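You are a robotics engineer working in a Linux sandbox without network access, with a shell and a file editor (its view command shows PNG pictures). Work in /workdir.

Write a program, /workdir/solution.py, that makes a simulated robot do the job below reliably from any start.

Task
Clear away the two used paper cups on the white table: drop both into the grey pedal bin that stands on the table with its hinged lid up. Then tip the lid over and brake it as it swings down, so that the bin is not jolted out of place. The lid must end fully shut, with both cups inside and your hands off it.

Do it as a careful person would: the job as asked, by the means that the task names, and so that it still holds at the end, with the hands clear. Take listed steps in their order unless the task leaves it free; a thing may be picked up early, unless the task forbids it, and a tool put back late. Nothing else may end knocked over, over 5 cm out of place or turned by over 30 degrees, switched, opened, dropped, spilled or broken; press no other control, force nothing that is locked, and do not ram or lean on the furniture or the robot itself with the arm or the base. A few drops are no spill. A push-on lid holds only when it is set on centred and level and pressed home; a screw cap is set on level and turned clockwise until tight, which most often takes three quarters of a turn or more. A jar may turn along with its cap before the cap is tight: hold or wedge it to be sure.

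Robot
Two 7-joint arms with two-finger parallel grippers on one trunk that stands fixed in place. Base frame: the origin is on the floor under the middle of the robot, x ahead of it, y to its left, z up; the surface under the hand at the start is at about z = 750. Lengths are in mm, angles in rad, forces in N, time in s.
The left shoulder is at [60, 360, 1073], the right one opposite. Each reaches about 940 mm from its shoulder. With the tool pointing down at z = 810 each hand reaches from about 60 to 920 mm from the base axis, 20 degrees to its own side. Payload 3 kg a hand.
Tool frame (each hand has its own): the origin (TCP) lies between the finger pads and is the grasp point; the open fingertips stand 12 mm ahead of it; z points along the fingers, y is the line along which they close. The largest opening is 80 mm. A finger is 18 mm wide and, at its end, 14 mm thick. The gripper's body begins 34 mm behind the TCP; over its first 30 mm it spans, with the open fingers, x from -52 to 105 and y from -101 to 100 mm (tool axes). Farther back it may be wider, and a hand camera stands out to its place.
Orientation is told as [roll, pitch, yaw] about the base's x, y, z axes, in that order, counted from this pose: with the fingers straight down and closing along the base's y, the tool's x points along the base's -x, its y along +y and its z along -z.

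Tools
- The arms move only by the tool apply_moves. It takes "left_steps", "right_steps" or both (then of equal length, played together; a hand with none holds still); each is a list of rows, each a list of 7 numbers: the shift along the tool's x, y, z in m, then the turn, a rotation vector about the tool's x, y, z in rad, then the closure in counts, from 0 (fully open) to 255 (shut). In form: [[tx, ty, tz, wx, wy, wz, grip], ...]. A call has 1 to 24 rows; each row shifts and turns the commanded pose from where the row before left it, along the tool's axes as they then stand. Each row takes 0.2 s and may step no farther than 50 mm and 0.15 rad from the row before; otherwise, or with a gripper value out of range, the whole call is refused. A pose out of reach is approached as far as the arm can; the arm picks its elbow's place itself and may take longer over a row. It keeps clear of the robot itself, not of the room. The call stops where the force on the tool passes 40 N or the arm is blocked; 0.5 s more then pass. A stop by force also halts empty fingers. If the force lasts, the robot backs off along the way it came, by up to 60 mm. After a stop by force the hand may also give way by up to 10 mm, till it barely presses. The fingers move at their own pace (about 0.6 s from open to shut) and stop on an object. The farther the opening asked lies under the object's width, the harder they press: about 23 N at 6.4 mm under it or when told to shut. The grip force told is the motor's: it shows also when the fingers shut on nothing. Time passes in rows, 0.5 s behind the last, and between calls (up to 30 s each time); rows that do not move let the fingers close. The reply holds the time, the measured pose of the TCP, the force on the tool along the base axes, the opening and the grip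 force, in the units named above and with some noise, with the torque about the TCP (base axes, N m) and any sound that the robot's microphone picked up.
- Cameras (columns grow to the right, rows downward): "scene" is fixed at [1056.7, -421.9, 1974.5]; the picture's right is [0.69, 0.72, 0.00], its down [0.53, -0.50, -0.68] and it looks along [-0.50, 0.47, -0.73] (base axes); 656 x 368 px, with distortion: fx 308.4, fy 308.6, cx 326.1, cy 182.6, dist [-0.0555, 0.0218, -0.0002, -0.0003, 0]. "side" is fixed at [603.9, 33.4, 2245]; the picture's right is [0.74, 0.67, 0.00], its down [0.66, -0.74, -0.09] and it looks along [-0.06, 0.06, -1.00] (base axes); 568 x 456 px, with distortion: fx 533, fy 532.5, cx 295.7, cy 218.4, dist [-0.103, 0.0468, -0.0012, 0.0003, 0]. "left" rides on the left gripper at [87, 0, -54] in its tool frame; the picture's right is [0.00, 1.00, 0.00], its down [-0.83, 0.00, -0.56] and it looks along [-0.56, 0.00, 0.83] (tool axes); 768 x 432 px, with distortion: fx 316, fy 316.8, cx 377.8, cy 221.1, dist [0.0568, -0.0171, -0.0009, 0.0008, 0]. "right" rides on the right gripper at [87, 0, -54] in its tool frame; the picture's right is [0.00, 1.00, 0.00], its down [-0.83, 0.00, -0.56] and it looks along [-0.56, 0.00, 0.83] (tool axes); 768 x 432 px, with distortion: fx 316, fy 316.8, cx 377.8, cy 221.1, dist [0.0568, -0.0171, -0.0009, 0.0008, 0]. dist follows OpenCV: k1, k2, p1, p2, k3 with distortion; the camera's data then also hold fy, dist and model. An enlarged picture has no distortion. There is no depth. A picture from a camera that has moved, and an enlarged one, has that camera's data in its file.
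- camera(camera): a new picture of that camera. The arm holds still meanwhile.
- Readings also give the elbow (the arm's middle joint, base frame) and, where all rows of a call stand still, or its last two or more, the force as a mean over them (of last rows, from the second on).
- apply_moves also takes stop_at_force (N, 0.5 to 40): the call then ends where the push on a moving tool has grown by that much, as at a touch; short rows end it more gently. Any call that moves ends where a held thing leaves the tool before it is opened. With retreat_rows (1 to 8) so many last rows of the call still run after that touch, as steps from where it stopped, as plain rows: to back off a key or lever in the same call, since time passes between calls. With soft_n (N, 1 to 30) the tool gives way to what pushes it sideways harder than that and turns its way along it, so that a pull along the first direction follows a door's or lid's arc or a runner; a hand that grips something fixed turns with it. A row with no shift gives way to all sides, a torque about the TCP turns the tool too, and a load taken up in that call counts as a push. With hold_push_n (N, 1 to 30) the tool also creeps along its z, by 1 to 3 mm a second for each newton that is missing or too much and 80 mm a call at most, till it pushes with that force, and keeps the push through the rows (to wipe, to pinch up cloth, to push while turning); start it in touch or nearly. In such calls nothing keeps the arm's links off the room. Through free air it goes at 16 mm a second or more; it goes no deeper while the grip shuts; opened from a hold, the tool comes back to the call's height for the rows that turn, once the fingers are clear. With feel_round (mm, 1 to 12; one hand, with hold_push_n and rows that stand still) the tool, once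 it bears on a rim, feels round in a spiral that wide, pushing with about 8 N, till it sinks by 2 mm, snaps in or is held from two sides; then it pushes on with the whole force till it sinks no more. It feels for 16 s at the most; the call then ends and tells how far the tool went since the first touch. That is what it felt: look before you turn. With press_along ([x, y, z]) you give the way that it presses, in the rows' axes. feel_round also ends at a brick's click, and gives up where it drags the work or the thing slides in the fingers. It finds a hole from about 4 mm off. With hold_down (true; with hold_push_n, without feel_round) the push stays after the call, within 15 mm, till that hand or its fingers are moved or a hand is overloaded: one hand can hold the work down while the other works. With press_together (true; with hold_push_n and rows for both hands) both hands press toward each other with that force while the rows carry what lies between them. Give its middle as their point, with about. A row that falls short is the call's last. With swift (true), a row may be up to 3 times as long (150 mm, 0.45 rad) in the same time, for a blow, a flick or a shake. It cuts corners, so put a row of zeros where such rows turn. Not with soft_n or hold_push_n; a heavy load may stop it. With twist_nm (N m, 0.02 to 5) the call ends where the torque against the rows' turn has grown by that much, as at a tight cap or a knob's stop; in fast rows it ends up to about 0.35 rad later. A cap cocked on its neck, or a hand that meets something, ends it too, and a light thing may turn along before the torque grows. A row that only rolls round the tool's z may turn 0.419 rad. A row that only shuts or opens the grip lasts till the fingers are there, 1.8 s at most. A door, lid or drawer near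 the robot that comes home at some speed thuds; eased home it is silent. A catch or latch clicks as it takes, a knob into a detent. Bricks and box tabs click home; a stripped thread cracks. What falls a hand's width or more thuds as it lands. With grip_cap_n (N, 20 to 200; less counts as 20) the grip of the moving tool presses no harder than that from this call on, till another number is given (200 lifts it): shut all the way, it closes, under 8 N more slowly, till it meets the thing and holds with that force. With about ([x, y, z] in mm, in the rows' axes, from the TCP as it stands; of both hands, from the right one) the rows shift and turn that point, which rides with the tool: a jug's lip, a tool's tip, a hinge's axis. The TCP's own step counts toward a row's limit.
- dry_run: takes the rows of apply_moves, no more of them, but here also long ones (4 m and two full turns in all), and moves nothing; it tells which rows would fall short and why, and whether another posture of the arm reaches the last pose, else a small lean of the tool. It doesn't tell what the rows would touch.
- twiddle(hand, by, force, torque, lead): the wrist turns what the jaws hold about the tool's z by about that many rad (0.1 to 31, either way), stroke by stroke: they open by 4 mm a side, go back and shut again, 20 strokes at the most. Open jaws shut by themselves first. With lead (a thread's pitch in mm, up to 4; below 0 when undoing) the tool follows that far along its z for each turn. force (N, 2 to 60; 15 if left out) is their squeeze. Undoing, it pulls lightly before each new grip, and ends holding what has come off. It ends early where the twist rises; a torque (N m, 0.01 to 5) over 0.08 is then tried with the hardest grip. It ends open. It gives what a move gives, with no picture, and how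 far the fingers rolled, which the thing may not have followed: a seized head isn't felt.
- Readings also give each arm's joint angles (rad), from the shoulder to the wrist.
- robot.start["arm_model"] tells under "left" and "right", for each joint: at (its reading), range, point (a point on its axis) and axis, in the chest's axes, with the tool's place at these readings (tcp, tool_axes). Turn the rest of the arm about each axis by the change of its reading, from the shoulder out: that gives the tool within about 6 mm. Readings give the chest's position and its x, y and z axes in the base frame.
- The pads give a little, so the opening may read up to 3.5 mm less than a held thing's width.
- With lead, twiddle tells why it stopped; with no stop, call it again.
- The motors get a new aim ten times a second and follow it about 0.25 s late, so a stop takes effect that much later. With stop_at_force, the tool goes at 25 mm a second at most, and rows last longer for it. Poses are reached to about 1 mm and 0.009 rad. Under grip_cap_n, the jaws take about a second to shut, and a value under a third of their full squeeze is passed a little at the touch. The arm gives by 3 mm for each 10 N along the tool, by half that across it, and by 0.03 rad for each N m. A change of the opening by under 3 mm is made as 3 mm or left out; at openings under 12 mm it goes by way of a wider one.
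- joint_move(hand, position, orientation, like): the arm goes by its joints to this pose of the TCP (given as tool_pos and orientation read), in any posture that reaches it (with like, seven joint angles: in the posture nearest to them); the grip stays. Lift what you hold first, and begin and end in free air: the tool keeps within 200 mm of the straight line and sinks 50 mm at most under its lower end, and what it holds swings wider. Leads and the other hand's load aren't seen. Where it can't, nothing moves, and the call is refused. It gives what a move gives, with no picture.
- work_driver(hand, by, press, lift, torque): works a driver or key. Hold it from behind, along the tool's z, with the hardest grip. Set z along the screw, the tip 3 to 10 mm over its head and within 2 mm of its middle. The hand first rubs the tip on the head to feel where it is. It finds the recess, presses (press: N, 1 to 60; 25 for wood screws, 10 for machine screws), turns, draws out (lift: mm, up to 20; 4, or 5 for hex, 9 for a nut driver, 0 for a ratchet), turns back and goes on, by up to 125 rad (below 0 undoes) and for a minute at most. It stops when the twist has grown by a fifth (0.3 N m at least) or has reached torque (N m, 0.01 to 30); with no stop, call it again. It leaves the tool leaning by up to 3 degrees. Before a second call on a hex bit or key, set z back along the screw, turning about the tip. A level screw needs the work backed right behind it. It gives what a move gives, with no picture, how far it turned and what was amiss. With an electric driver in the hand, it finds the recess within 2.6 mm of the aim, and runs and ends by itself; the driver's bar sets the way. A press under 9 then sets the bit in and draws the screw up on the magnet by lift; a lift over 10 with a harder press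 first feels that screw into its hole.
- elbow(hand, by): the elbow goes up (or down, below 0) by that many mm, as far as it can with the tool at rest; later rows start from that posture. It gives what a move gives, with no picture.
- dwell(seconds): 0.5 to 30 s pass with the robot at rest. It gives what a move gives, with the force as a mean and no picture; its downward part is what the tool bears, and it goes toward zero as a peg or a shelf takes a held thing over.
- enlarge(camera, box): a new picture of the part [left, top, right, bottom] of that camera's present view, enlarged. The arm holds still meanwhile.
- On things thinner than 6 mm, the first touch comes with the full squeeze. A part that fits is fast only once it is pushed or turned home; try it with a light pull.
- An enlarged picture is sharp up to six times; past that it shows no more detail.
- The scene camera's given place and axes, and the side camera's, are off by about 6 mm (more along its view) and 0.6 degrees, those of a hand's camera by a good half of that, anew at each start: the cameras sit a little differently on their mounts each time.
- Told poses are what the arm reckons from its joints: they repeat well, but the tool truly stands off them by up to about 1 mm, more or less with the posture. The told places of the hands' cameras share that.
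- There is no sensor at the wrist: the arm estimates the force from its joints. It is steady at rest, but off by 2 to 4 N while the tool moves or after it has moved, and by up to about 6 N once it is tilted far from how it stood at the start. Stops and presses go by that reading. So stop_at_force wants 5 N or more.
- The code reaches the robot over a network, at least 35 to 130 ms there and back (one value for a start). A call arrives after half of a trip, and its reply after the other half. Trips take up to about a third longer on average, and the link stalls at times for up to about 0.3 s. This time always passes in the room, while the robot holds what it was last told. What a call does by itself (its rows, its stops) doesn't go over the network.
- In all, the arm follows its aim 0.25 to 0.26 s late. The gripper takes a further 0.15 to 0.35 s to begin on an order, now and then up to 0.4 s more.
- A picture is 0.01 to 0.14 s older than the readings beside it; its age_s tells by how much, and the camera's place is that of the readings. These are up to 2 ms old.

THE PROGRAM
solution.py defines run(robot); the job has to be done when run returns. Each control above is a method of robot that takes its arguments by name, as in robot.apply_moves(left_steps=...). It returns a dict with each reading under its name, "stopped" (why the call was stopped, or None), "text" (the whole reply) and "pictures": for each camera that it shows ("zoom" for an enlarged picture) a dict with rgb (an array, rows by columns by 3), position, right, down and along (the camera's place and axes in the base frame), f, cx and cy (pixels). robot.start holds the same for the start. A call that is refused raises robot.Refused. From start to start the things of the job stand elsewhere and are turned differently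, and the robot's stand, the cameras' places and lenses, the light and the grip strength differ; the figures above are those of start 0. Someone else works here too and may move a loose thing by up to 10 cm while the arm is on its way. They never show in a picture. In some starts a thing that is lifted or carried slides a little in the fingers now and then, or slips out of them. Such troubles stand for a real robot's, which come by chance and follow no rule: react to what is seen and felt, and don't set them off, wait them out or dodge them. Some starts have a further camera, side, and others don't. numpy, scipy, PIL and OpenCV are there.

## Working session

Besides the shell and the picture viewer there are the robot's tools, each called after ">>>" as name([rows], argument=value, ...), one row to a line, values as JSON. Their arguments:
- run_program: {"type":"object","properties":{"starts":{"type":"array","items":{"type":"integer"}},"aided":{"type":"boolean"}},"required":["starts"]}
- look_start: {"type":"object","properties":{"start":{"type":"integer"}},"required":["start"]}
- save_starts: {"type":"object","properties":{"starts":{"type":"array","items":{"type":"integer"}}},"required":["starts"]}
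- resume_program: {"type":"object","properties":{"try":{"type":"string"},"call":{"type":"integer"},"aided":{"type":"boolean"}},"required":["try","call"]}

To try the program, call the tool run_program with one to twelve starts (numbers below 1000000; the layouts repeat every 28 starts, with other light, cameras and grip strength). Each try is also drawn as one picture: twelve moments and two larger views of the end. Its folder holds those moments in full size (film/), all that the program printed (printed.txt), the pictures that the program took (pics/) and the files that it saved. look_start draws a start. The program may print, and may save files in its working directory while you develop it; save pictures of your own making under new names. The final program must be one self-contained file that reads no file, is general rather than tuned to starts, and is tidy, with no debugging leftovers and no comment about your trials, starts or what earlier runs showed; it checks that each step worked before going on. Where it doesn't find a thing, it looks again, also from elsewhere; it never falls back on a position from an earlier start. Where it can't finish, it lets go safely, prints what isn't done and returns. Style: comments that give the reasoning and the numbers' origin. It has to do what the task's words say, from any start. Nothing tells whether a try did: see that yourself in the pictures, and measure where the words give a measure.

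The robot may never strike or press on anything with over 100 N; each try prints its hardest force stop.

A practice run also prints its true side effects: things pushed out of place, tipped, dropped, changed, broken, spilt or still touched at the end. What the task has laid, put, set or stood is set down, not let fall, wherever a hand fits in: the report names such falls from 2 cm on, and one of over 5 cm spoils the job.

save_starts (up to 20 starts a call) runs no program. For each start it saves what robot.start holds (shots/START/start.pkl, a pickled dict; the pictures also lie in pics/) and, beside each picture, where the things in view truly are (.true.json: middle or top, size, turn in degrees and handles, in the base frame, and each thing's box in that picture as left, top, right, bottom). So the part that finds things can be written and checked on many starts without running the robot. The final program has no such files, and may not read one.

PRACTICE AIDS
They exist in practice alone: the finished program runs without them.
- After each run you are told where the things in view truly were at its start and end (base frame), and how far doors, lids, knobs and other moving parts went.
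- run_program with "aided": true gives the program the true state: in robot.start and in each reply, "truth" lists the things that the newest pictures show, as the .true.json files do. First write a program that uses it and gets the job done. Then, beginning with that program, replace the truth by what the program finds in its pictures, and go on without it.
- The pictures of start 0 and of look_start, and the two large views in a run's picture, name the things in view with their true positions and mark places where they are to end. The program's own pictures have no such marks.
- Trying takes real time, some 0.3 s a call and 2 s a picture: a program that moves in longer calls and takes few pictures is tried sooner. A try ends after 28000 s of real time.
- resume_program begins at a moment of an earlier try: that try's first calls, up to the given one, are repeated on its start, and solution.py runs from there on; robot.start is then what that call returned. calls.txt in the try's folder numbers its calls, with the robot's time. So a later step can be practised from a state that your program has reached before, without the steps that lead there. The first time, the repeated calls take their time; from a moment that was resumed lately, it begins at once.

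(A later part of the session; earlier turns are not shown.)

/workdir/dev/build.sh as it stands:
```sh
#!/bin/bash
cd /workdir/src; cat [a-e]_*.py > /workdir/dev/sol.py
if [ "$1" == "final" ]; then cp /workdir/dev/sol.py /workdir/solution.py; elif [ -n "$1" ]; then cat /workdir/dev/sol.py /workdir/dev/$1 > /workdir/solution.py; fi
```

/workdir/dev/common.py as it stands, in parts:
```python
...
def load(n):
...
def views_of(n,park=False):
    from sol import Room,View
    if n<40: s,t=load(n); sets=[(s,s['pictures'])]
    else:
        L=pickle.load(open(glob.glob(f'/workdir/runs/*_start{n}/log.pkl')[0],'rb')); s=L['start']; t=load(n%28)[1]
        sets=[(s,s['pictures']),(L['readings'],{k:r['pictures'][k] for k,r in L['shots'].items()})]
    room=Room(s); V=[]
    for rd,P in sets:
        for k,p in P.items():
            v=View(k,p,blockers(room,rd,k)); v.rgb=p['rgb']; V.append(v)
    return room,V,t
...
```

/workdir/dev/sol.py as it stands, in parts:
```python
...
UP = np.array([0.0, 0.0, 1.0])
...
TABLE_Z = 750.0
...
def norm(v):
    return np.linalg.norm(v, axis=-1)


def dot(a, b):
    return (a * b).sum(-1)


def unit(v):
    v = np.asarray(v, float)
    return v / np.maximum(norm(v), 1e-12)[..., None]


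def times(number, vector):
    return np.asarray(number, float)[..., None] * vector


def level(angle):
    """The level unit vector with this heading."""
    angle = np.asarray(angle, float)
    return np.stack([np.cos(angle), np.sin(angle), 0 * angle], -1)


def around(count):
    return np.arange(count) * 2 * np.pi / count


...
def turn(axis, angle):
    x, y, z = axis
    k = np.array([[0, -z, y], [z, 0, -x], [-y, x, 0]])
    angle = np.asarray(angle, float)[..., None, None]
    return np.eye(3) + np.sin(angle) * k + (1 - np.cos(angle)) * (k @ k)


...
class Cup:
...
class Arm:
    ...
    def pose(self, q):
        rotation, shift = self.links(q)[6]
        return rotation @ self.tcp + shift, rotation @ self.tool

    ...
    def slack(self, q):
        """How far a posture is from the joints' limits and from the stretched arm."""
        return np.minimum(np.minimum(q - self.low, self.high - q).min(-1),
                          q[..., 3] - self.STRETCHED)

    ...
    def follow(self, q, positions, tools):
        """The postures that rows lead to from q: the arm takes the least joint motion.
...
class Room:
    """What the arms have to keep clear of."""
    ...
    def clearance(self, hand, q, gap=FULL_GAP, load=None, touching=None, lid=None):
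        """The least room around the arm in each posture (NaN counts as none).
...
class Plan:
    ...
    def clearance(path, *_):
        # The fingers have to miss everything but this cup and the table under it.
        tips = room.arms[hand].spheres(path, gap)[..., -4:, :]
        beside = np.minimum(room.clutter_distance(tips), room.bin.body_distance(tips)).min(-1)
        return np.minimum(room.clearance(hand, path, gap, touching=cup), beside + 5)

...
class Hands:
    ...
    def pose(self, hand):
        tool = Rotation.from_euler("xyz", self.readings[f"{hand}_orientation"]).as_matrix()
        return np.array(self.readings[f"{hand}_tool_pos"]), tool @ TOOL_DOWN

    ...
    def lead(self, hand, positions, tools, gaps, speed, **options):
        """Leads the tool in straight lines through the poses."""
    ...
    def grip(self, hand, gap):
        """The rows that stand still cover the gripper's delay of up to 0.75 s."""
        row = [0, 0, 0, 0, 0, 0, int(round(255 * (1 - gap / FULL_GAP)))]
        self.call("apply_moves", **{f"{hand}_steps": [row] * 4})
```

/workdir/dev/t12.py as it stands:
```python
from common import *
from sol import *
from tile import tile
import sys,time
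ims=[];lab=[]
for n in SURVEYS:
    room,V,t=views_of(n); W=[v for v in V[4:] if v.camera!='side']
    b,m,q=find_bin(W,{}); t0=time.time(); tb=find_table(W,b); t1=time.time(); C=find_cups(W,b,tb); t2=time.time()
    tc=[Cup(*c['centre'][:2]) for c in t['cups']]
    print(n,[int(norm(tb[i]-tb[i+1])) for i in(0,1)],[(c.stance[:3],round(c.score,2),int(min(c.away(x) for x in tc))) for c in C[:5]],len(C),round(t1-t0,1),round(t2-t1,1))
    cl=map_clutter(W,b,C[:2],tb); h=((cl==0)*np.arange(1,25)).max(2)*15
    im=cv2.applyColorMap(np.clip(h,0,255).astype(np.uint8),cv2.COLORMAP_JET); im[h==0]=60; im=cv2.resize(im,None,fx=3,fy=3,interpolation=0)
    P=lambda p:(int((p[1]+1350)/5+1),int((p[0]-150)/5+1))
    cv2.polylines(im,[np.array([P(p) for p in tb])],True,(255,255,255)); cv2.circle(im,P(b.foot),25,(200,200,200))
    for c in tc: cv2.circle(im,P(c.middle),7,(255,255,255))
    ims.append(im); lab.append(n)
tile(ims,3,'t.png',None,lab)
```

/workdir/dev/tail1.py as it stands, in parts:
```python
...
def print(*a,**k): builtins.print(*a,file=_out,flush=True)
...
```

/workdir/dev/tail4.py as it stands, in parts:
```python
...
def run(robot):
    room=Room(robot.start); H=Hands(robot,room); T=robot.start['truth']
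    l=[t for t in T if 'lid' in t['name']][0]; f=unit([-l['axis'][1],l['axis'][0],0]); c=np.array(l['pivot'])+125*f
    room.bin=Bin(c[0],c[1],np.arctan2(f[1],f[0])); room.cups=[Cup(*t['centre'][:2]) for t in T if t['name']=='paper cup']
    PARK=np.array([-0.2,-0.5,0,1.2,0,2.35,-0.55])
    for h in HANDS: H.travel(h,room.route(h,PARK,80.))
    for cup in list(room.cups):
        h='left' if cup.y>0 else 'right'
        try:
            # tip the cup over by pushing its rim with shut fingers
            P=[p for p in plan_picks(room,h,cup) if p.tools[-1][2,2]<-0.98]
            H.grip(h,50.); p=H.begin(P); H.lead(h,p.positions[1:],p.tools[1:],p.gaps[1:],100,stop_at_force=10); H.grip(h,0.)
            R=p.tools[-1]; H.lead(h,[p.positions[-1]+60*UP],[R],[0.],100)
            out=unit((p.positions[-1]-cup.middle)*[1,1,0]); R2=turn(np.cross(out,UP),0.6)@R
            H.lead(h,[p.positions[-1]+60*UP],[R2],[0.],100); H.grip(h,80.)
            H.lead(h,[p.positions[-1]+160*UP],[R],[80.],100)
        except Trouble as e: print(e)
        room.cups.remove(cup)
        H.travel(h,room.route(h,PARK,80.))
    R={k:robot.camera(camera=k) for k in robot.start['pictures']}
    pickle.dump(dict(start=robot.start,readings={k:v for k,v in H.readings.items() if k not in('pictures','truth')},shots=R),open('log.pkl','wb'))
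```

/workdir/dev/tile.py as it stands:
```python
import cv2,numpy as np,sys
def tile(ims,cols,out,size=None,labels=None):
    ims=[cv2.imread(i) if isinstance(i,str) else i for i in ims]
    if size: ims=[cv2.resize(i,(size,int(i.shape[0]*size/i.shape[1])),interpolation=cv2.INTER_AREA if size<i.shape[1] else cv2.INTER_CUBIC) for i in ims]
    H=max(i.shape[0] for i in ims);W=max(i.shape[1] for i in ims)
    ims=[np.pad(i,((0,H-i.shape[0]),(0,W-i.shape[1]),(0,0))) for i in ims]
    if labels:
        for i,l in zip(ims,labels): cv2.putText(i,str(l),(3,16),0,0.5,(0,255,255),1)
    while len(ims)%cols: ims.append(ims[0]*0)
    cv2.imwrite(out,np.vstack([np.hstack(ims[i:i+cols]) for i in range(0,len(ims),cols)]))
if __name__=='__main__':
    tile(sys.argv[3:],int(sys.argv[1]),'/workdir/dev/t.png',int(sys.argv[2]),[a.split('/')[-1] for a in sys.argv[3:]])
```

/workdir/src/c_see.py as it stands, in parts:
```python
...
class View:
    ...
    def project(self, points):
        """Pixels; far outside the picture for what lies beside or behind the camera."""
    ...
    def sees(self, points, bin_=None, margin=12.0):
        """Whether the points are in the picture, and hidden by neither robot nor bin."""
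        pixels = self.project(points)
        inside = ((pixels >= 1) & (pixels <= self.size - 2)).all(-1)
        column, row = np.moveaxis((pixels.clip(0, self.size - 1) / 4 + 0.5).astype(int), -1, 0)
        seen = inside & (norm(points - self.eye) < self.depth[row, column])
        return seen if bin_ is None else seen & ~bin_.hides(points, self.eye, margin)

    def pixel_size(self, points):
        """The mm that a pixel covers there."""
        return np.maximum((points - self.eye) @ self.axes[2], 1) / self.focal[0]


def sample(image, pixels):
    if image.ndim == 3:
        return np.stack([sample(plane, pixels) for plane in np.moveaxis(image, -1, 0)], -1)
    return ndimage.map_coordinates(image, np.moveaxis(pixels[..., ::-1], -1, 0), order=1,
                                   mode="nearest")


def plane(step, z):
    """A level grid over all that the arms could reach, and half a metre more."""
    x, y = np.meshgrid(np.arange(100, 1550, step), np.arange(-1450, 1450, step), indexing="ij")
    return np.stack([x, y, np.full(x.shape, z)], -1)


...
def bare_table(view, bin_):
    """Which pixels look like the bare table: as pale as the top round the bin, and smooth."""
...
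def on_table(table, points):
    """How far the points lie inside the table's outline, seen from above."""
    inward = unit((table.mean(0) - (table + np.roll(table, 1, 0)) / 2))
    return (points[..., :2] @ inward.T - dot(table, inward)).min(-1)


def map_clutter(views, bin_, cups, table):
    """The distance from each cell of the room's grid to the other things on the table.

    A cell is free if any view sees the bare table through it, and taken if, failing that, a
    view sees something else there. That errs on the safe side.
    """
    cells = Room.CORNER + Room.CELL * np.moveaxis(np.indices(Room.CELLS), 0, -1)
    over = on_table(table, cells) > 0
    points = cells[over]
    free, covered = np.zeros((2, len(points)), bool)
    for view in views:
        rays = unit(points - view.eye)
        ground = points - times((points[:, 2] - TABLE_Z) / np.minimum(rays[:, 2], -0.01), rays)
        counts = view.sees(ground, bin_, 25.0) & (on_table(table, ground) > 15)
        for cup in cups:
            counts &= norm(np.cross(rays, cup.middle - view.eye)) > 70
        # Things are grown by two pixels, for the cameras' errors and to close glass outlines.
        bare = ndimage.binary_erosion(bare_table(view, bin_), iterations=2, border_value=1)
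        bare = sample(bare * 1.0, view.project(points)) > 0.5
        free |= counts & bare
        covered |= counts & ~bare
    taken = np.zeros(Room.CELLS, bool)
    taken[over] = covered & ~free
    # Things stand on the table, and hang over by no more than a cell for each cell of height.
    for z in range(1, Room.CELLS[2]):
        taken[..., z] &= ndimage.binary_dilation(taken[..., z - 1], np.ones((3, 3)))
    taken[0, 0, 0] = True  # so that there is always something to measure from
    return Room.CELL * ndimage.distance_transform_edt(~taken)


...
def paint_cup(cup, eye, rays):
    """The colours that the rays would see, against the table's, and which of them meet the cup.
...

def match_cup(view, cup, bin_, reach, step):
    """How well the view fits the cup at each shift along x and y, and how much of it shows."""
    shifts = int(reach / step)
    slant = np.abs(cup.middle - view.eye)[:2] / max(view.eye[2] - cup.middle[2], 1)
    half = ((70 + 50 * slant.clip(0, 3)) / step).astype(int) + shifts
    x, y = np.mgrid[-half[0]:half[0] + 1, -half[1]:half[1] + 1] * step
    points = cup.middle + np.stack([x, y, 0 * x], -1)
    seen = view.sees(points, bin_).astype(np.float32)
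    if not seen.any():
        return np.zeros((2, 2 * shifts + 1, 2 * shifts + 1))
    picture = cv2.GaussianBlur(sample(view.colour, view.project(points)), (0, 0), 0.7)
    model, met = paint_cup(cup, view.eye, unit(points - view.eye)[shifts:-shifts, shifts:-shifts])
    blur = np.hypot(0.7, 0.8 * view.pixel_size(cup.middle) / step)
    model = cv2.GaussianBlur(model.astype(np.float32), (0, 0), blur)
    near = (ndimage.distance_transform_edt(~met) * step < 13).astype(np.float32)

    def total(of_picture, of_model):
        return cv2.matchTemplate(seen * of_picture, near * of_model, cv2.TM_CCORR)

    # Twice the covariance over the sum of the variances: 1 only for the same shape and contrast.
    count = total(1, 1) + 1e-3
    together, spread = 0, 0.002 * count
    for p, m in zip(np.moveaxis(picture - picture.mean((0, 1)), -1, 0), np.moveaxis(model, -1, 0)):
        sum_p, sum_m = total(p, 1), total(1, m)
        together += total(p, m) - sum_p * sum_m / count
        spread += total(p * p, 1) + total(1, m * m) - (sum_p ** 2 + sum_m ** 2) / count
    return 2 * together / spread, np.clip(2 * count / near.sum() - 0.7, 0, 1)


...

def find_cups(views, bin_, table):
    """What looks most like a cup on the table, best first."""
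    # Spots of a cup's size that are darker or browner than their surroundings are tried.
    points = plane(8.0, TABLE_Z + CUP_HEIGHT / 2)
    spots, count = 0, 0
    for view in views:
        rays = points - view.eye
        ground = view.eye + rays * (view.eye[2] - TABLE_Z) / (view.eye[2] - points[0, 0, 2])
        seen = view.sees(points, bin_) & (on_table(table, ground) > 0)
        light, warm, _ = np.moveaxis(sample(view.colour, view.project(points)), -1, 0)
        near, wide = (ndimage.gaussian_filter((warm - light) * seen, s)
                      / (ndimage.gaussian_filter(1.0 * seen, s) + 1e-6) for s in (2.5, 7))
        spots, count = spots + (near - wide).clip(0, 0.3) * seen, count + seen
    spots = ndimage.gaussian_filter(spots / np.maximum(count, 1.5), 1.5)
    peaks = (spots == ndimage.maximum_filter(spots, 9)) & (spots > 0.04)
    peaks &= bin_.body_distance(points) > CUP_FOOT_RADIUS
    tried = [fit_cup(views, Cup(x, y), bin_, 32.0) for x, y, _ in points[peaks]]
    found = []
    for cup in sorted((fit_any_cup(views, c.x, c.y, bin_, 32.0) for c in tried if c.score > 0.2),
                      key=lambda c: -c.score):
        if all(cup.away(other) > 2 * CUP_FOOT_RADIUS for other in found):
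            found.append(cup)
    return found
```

```bash
cd /workdir; python3 - <<'E'
p='dev/tail4.py'; s=open(p).read()
s=s.replace('''            out=unit((p.positions[-1]-cup.middle)*[1,1,0]); R2=turn(np.cross(out,UP),0.6)@R
            H.lead(h,[p.positions[-1]+60*UP],[R2],[0.],100); H.grip(h,80.)
''','''            best=None
            for a in around(12):
                Rs=turn(level(a),np.linspace(0,1.15,8))@R; Ps=np.array([p.positions[-1]+60*UP]*8)
                q=room.arms[h].follow(room.joints[h],Ps,Rs); c=min(room.clearance(h,q,touching=cup).min(),100*np.nan_to_num(room.arms[h].slack(q),nan=-9).min())
                if best is None or c>best[0]: best=(c,Rs[-1])
            try: H.lead(h,[p.positions[-1]+60*UP],[best[1]],[0.],100)
            except Trouble as e: print(e)
            H.grip(h,80.); here,R2=H.pose(h); H.lead(h,[here-60*R2[:,2]+30*UP],[R2],[80.],100)
''')
open(p,'w').write(s)
E
dev/build.sh tail4.py
```

```text
(no output)
```

>>> run_program(starts=[112,114,118,121], aided=true)

```text
start 112: the program ran to its end; ended at 69 s after 37 calls; force stops 0; side effects: none; picture: runs/012_start112/film.png
truly, at the start (base frame, mm): paper cup middle [394.0, -148.0, 793.0], turned -152.0 degrees; bin top [790.0, 147.0, 774.0], turned 34.0 degrees; paper cup middle [487.0, 112.0, 793.0], turned 24.0 degrees; pedal bin lid middle [707.0, 270.0, 1224.0], turned to 94.0 degrees (shut 0.0, open 94.0)
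truly, at the end (base frame, mm): paper cup middle [395.0, -175.0, 793.0], turned 161.0 degrees; bin top [790.0, 147.0, 774.0], turned 34.0 degrees; paper cup middle [528.0, 169.0, 781.0], turned -134.0 degrees; pedal bin lid middle [707.0, 270.0, 1224.0], turned to 94.0 degrees (shut 0.0, open 94.0)
truly, parts that move: pedal bin lid turns from 0 (shut) to 94 (open) degrees: 94 at the start, 94 to 94 on the way, 94 at the end; pedal turns from 0 (shut) to 6 (open) degrees: -0 at the start, -0 to -0 on the way, -0 at the end

start 114: the program ran to its end; ended at 71 s after 39 calls; force stops 0; side effects: none; picture: runs/012_start114/film.png
truly, at the start (base frame, mm): paper cup middle [395.0, -226.0, 793.0], turned 72.0 degrees; bin top [624.0, -6.0, 774.0], turned 171.0 degrees; paper cup middle [357.0, 191.0, 793.0], turned 42.0 degrees; pedal bin lid middle [600.0, -152.0, 1224.0], turned to 94.0 degrees (shut 0.0, open 94.0)
truly, at the end (base frame, mm): paper cup middle [405.0, -198.0, 793.0], turned 112.0 degrees; bin top [624.0, -6.0, 774.0], turned 171.0 degrees; paper cup middle [355.0, 192.0, 780.0], turned 83.0 degrees; pedal bin lid middle [600.0, -152.0, 1224.0], turned to 94.0 degrees (shut 0.0, open 94.0)
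truly, parts that move: pedal bin lid turns from 0 (shut) to 94 (open) degrees: 94 at the start, 94 to 94 on the way, 94 at the end; pedal turns from 0 (shut) to 6 (open) degrees: -0 at the start, -0 to -0 on the way, -0 at the end

start 118: the program ran to its end; ended at 75 s after 40 calls; force stops 0; side effects: none; picture: runs/012_start118/film.png
truly, at the start (base frame, mm): paper cup middle [438.0, -117.0, 793.0], turned -170.0 degrees; bin top [726.0, 57.0, 774.0], turned 37.0 degrees; paper cup middle [324.0, 166.0, 793.0], turned 41.0 degrees; pedal bin lid middle [638.0, 176.0, 1224.0], turned to 94.0 degrees (shut 0.0, open 94.0)
truly, at the end (base frame, mm): paper cup middle [465.0, -99.0, 781.0], turned -161.0 degrees; bin top [726.0, 57.0, 774.0], turned 37.0 degrees; paper cup middle [309.0, 152.0, 781.0], turned 103.0 degrees; pedal bin lid middle [638.0, 176.0, 1224.0], turned to 94.0 degrees (shut 0.0, open 94.0)
truly, parts that move: pedal bin lid turns from 0 (shut) to 94 (open) degrees: 94 at the start, 94 to 94 on the way, 94 at the end; pedal turns from 0 (shut) to 6 (open) degrees: -0 at the start, -0 to -0 on the way, -0 at the end

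start 121: the program ran to its end; ended at 67 s after 36 calls; force stops 0; side effects: none; picture: runs/012_start121/film.png
truly, at the start (base frame, mm): paper cup middle [446.0, -180.0, 793.0], turned 11.0 degrees; bin top [798.0, -42.0, 774.0], turned 10.0 degrees; paper cup middle [452.0, 165.0, 793.0], turned -99.0 degrees; pedal bin lid middle [772.0, 104.0, 1224.0], turned to 94.0 degrees (shut 0.0, open 94.0)
truly, at the end (base frame, mm): paper cup middle [438.0, -167.0, 780.0], turned -86.0 degrees; bin top [798.0, -42.0, 774.0], turned 10.0 degrees; paper cup middle [176.0, 213.0, 31.0], turned 31.0 degrees; pedal bin lid middle [772.0, 104.0, 1224.0], turned to 94.0 degrees (shut 0.0, open 94.0)
truly, parts that move: pedal bin lid turns from 0 (shut) to 94 (open) degrees: 94 at the start, 94 to 94 on the way, 94 at the end; pedal turns from 0 (shut) to 6 (open) degrees: -0 at the start, -0 to -0 on the way, -0 at the end
```

```bash
cd /workdir; python3 - <<'E'
p='/workdir/src/c_see.py'; s=open(p).read()
i=s.index('def match_cup'); j=s.index('def find_cups')
s=s[:i]+'''def match_cups(view, cups, bin_, table, reach, step):
    """How well the view fits each cup, and how much of it shows, at each shift along x and y.

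    The cups stand at one place. The picture is laid out on the level plane through their middle.
    """
    shifts, middle = int(reach / step), cups[0].middle
    slant = np.abs(middle - view.eye)[:2] / max(view.eye[2] - middle[2], 1)
    half = ((70 + 50 * slant.clip(0, 3)) / step).astype(int) + shifts
    x, y = np.mgrid[-half[0]:half[0] + 1, -half[1]:half[1] + 1] * step
    points = middle + np.stack([x, y, 0 * x], -1)
    seen, backed = view.sees(points, bin_), on_table(table, view.ground(points)) > 8
    if seen.mean() < 0.05:
        return np.zeros((len(cups), 2, 2 * shifts + 1, 2 * shifts + 1))
    seen = np.stack([seen & backed, seen & ~backed], -1).astype(np.float32)
    # Colour counts more than light, which shadows upset.
    weights = np.float32([1, 1.5, 2])
    picture = cv2.GaussianBlur(sample(view.colour, view.project(points)), (0, 0), 0.7) * weights
    rays = unit(points - view.eye)[shifts:-shifts, shifts:-shifts]
    blur = np.hypot(0.7, 0.8 * view.pixel_size(middle) / step)
    results = []
    for cup in cups:
        model, met = paint_cup(cup, view.eye, rays)
        model = cv2.GaussianBlur(model.astype(np.float32), (0, 0), blur) * weights
        # The cup's surroundings count too, but only where they are the table's top.
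        near = np.stack([ndimage.distance_transform_edt(~met) * step < 20,
                         ndimage.binary_erosion(met)], -1).astype(np.float32)

        def total(of_picture, of_model):
            return cv2.matchTemplate(seen * of_picture, near * of_model, cv2.TM_CCORR)

        # Twice the covariance over the sum of the variances: 1 for the same shape and contrast.
        count = total(1, 1) + 1e-3
        together = 0
        spread = (total(dot(picture, picture)[..., None], 1)
                  + total(1, dot(model, model)[..., None]) + 0.002 * count)
        for p, m in zip(np.split(picture, 3, -1), np.split(model, 3, -1)):
            sum_p, sum_m = total(p, 1), total(1, m)
            together += total(p, m) - sum_p * sum_m / count
            spread -= (sum_p ** 2 + sum_m ** 2) / count
        results.append([2 * together / np.maximum(spread, 0.002 * count),
                        np.clip(3 * count / near[..., 0].sum() - 0.8, 0, 1)])
    return np.array(results)


def fit_cup(views, cups, bin_, table, reach, step=4.0):
    """The one of these cups that fits the views best when moved by up to reach."""
    fits, shares = np.moveaxis([match_cups(view, cups, bin_, table, reach, step)
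                                for view in views], 2, 0)
    scores = (fits * shares).sum(0) / np.maximum(shares.sum(0), 1)
    # A cup is upright unless it has fallen: the other stances have to fit clearly better.
    scores -= np.array([0.05 * (cup.stance != "upright") for cup in cups])[:, None, None]
    best = np.unravel_index(np.argmax(scores), scores.shape)
    cup, (dx, dy) = cups[best[0]], (np.array(best[1:]) - int(reach / step)) * step
    return replace(cup, x=cup.x + dx, y=cup.y + dy, score=float(scores[best]))


def fit_any_cup(views, x, y, bin_, table, reach, step=4.0):
    """The best cup near a place, in whatever stance."""
    cups = [Cup(x, y), Cup(x, y, "upturned")] + [Cup(x, y, "lying", h) for h in around(12)]
    cup = fit_cup(views, cups, bin_, table, reach, 5.0)
    turns = np.radians(np.arange(-16, 17, 4)) if cup.stance == "lying" else [0]
    return fit_cup(views, [replace(cup, heading=cup.heading + t) for t in turns], bin_, table,
                   12.0, step)


'''+s[j:]
s=s.replace('''        rays = points - view.eye
        ground = view.eye + rays * (view.eye[2] - TABLE_Z) / (view.eye[2] - points[0, 0, 2])
        seen = view.sees(points, bin_) & (on_table(table, ground) > 0)
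''','''        seen = view.sees(points, bin_) & (on_table(table, view.ground(points)) > 0)
''')
s=s.replace('''    tried = [fit_cup(views, Cup(x, y), bin_, 32.0) for x, y, _ in points[peaks]]
    found = []
    for cup in sorted((fit_any_cup(views, c.x, c.y, bin_, 32.0) for c in tried if c.score > 0.2),
                      key=lambda c: -c.score):''','''    found = []
    for cup in sorted((fit_any_cup(views, x, y, bin_, table, 35.0) for x, y, _ in points[peaks]),
                      key=lambda c: -c.score):''')
s=s.replace('''    def pixel_size(self''','''    def ground(self, points):
        """Where the lines of sight through the points meet the table's plane."""
        rays = points - self.eye
        return self.eye + times((self.eye[2] - TABLE_Z) / np.maximum(-rays[..., 2], 1), rays)

    def pixel_size(self''')
s=s.replace('''        rays = unit(points - view.eye)
        ground = points - times((points[:, 2] - TABLE_Z) / np.minimum(rays[:, 2], -0.01), rays)
''','''        rays, ground = unit(points - view.eye), view.ground(points)
''')
s=s.replace('''    # Things stand on the table, and hang over by no more than a cell for each cell of height.
    for z in range(1, Room.CELLS[2]):
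        taken[..., z] &= ndimage.binary_dilation(taken[..., z - 1], np.ones((3, 3)))
''','''    # Things stand on the table: a cell needs a column under it, or in the next cell at least.
    columns = np.logical_and.accumulate(ndimage.binary_dilation(taken, np.ones((3, 3, 1))), 2)
    taken &= columns
''')
open(p,'w').write(s)
p='dev/common.py'; s=open(p).read()
s=s.replace("        sets=[(s,s['pictures']),(L[","        t['cups']=list({tuple(x['centre']):x for r in L['shots'].values() for x in r['truth'] if x['name']=='paper cup'}.values())\n        sets=[(s,s['pictures']),(L[")
s+="FALLEN=[84,86,90,112,114,118,121]\n"
open(p,'w').write(s)
E
dev/build.sh; cd dev; sed -i 's/for n in SURVEYS:/for n in SURVEYS+FALLEN[3:]:/; s/cl=map_clutter(W,b,C\[:2\],tb)/[v.remount(m[v.camera]) for v in V if v.camera!="side"]; cl=map_clutter([v for v in V if v.camera!="side"] if n<84 else W,b,C[:2],tb)/' t12.py; python3 t12.py
```

```text
56 [808, 1451] [('upr', 0.9, 2), ('upr', 0.9, 3), ('lyi', 0.5, 576), ('upr', 0.47, 379), ('upr', 0.41, 644)] 11 0.0 3.7
57 [807, 1471] [('upr', 0.88, 2), ('upr', 0.72, 5), ('upr', 0.6, 193), ('lyi', 0.37, 834), ('lyi', 0.33, 818)] 11 0.0 3.4
58 [811, 1456] [('upr', 0.89, 5), ('upr', 0.88, 5), ('upr', 0.54, 279), ('lyi', 0.37, 659), ('lyi', 0.35, 590)] 12 0.0 4.8
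59 [808, 1161] [('upr', 0.89, 6), ('upr', 0.87, 7), ('upr', 0.51, 333), ('lyi', 0.32, 295), ('upr', 0.3, 352)] 10 0.1 4.2
60 [803, 1466] [('upr', 0.89, 2), ('upr', 0.88, 4), ('upr', 0.53, 263), ('upr', 0.52, 858), ('upr', 0.41, 296)] 15 0.0 5.5
61 [804, 1458] [('upr', 0.91, 4), ('upr', 0.9, 3), ('upr', 0.56, 229), ('lyi', 0.47, 575), ('upr', 0.41, 576)] 11 0.0 3.6
62 [805, 1472] [('upr', 0.91, 2), ('upr', 0.9, 5), ('upr', 0.6, 362), ('upr', 0.47, 264), ('lyi', 0.36, 815)] 12 0.0 3.7
63 [803, 1472] [('upr', 0.88, 1), ('upr', 0.86, 3), ('upr', 0.45, 422), ('lyi', 0.35, 579), ('upr', 0.32, 142)] 10 0.1 3.8
64 [809, 1471] [('upr', 0.89, 4), ('upr', 0.89, 3), ('upr', 0.53, 345), ('upr', 0.49, 527), ('lyi', 0.47, 307)] 12 0.0 4.5
65 [806, 1464] [('upr', 0.9, 5), ('upr', 0.87, 6), ('lyi', 0.46, 632), ('lyi', 0.39, 708), ('lyi', 0.36, 805)] 11 0.0 4.3
66 [826, 1462] [('upr', 0.86, 2), ('upr', 0.81, 2), ('upr', 0.59, 637), ('upr', 0.59, 649), ('lyi', 0.51, 749)] 18 0.0 7.1
67 [805, 1455] [('upr', 0.9, 3), ('upr', 0.9, 5), ('lyi', 0.49, 260), ('upr', 0.45, 220), ('lyi', 0.39, 700)] 11 0.0 4.0
68 [810, 1463] [('upr', 0.89, 4), ('upr', 0.88, 2), ('lyi', 0.51, 549), ('upr', 0.46, 404), ('upr', 0.44, 268)] 12 0.0 4.4
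71 [1008, 807] [('upr', 0.9, 10), ('upr', 0.79, 7), ('upr', 0.6, 358), ('lyi', 0.34, 119), ('upr', 0.3, 371)] 7 0.0 2.9
72 [808, 1470] [('upr', 0.87, 1), ('upr', 0.87, 2), ('upr', 0.54, 355), ('lyi', 0.46, 389), ('lyi', 0.36, 476)] 13 0.1 5.2
73 [1460, 800] [('upr', 0.89, 3), ('upr', 0.89, 1), ('lyi', 0.76, 362), ('lyi', 0.5, 656), ('lyi', 0.45, 569)] 16 0.0 7.1
77 [796, 1463] [('upr', 0.87, 6), ('upr', 0.86, 5), ('lyi', 0.53, 538), ('lyi', 0.37, 322), ('lyi', 0.36, 703)] 12 0.0 4.5
82 [795, 1500] [('upr', 0.89, 2), ('upr', 0.85, 3), ('lyi', 0.6, 1147), ('lyi', 0.56, 563), ('lyi', 0.55, 655)] 18 0.0 6.8
112 [806, 1463] [('upr', 0.88, 5), ('lyi', 0.73, 2), ('upr', 0.49, 363), ('lyi', 0.49, 552), ('lyi', 0.45, 701)] 11 0.1 3.9
114 [808, 1458] [('upr', 0.9, 4), ('lyi', 0.68, 5), ('upr', 0.57, 282), ('upt', 0.47, 645), ('lyi', 0.41, 563)] 14 0.0 5.8
118 [805, 1463] [('lyi', 0.74, 5), ('lyi', 0.67, 5), ('upr', 0.56, 344), ('upr', 0.46, 280), ('lyi', 0.36, 795)] 12 0.0 4.4
121 [805, 1458] [('lyi', 0.72, 1), ('lyi', 0.53, 656), ('upr', 0.48, 362), ('lyi', 0.4, 732), ('lyi', 0.39, 823)] 11 0.1 4.4
```

View /workdir/dev/t.png

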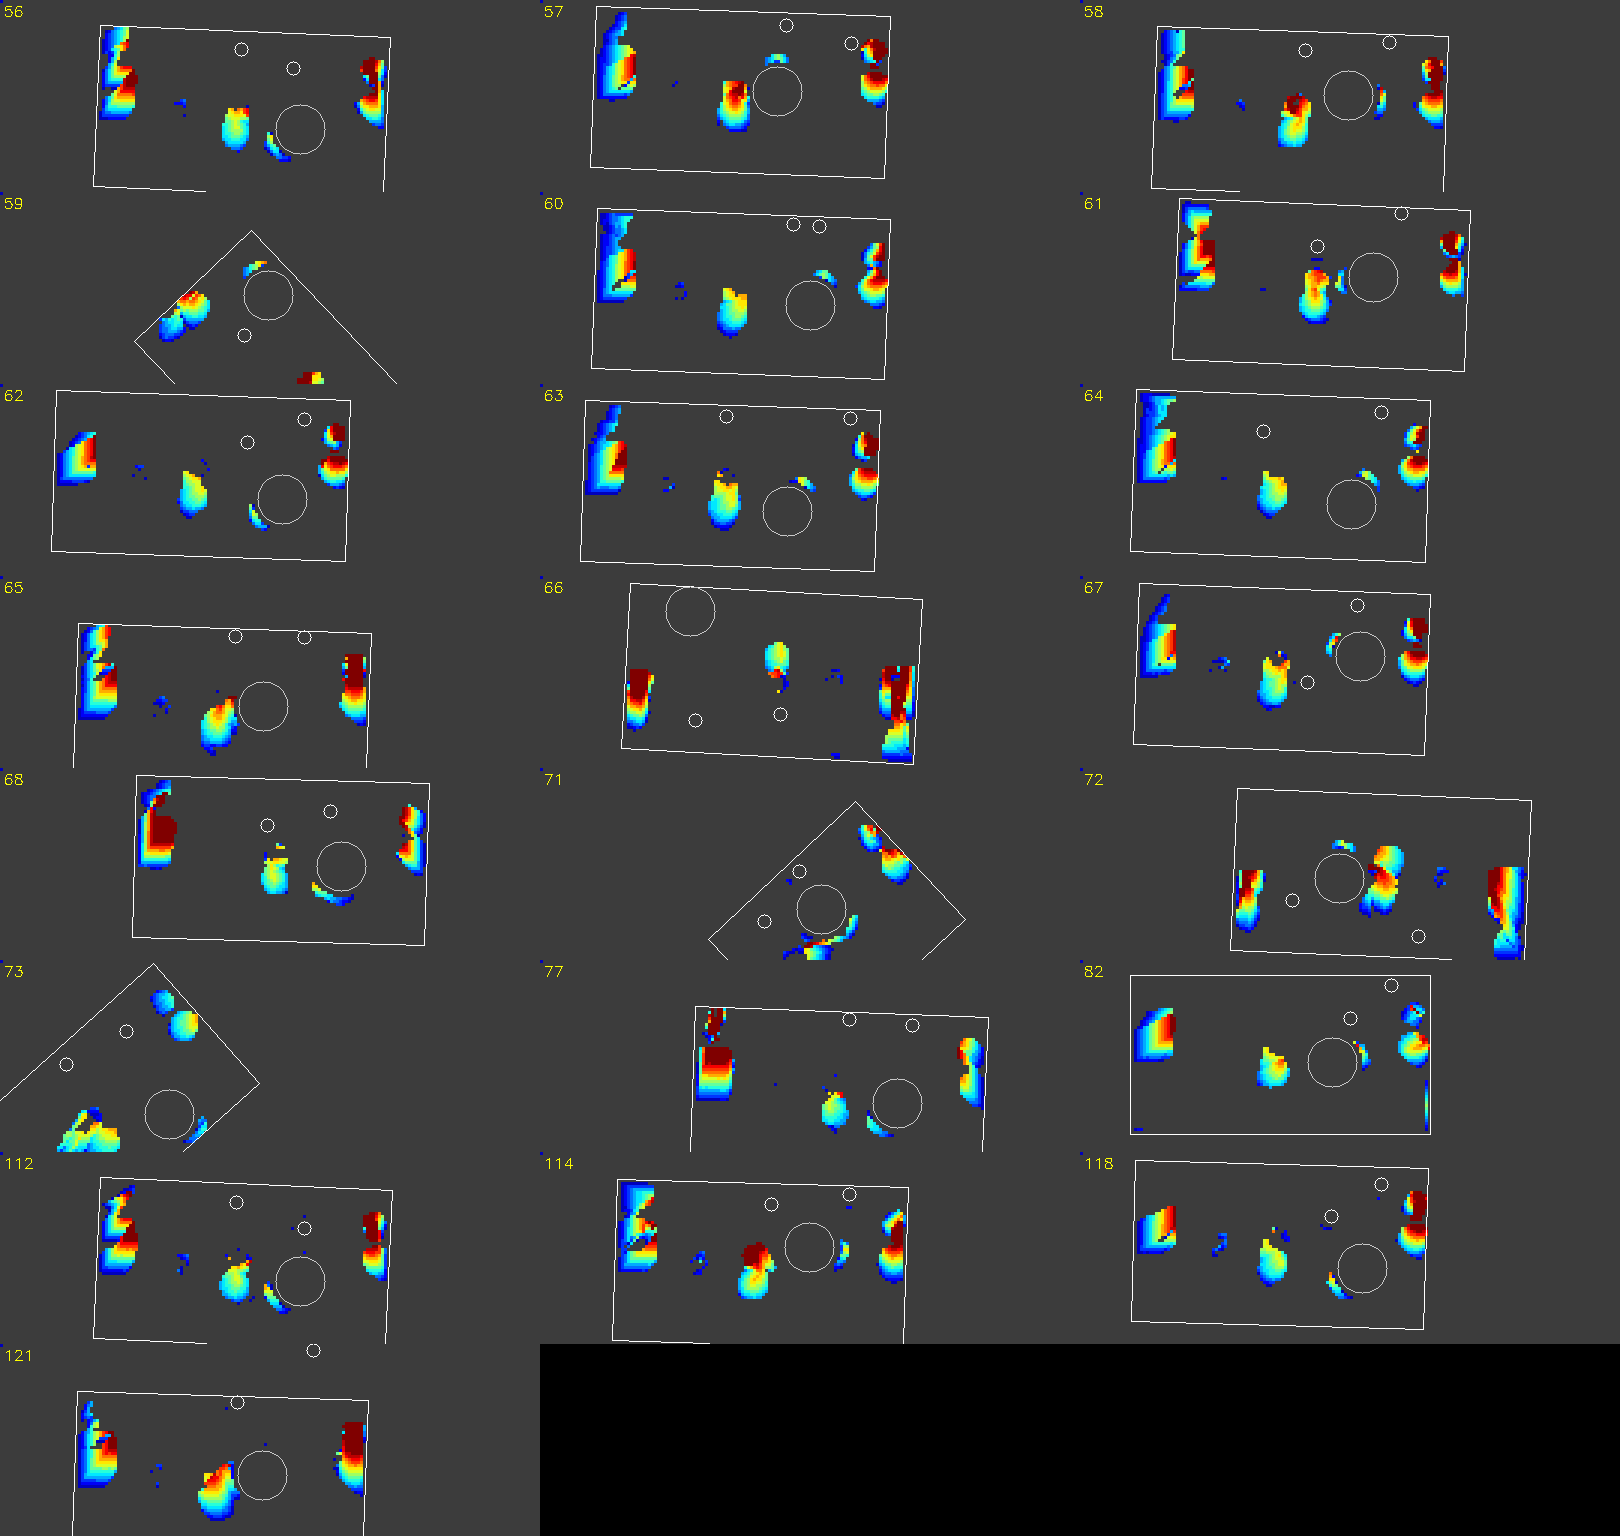

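```bash
cd /workdir; python3 - <<'E'
p='/workdir/src/c_see.py'; s=open(p).read()
i=s.index('    free, covered = np.zeros'); j=s.index('    taken[0, 0, 0]')
s=s[:i]+'''    free, count, sights = np.zeros(len(points), bool), 0, 0
    for view in views:
        rays, ground = unit(points - view.eye), view.ground(points)
        counts = view.sees(ground, bin_, 25.0) & (on_table(table, ground) > 15)
        for cup in cups:
            counts &= norm(np.cross(rays, cup.middle - view.eye)) > 70
        # Things are grown by two pixels, for the cameras' errors and to close glass outlines.
        bare = ndimage.binary_erosion(bare_table(view, bin_), iterations=2, border_value=1)
        free |= counts & (sample(bare * 1.0, view.project(points)) > 0.5)
        count, sights = count + counts, sights + times(counts, rays)
    maybe, sure = np.zeros((2, *Room.CELLS), bool)
    maybe[over] = ~free & (count > 0)
    sure[over] = ~free & (norm(sights) < np.cos(np.radians(17)) * count)
    # Where the lines of sight cross well, a cell is sure, and so is what bears it, glass or not.
    # Elsewhere the height is unknown: what stands straight up from the table is taken, to 165 mm.
    columns = np.logical_and.accumulate(ndimage.binary_dilation(maybe, np.ones((3, 3, 1))), 2)
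    taken = maybe & columns & (cells[..., 2] <= TABLE_Z + 165)
    taken |= np.logical_or.accumulate(sure[..., ::-1], 2)[..., ::-1]
'''+s[j:]
open(p,'w').write(s)
E
dev/build.sh; cd dev; sed -i 's/C=find_cups(W,b,tb); t2/C=[Cup(*c["centre"][:2]) for c in t["cups"]]; t2/; s/^    print(n,/    (n,/' t12.py; python3 t12.py; cp t.png t2.png; python3 - <<'E'
from common import *
from tile import tile
ims=[];lab=[]
for d in sorted(glob.glob('/workdir/runs/00[67]_*/log.pkl')):
    for tag,rep in pickle.load(open(d,'rb')):
        if tag in('dropped','over'):
            (k,p),=rep['pictures'].items(); ims.append((255*(p['rgb'][...,::-1]/200.).clip(0,1)**0.5).astype(np.uint8)); lab.append(d.split('/')[-2]+tag)
tile(ims[:16],4,'t3.png',400,lab)
tile(['t2.png','t3.png'],1,'t.png')
E
```

```text
(no output)
```

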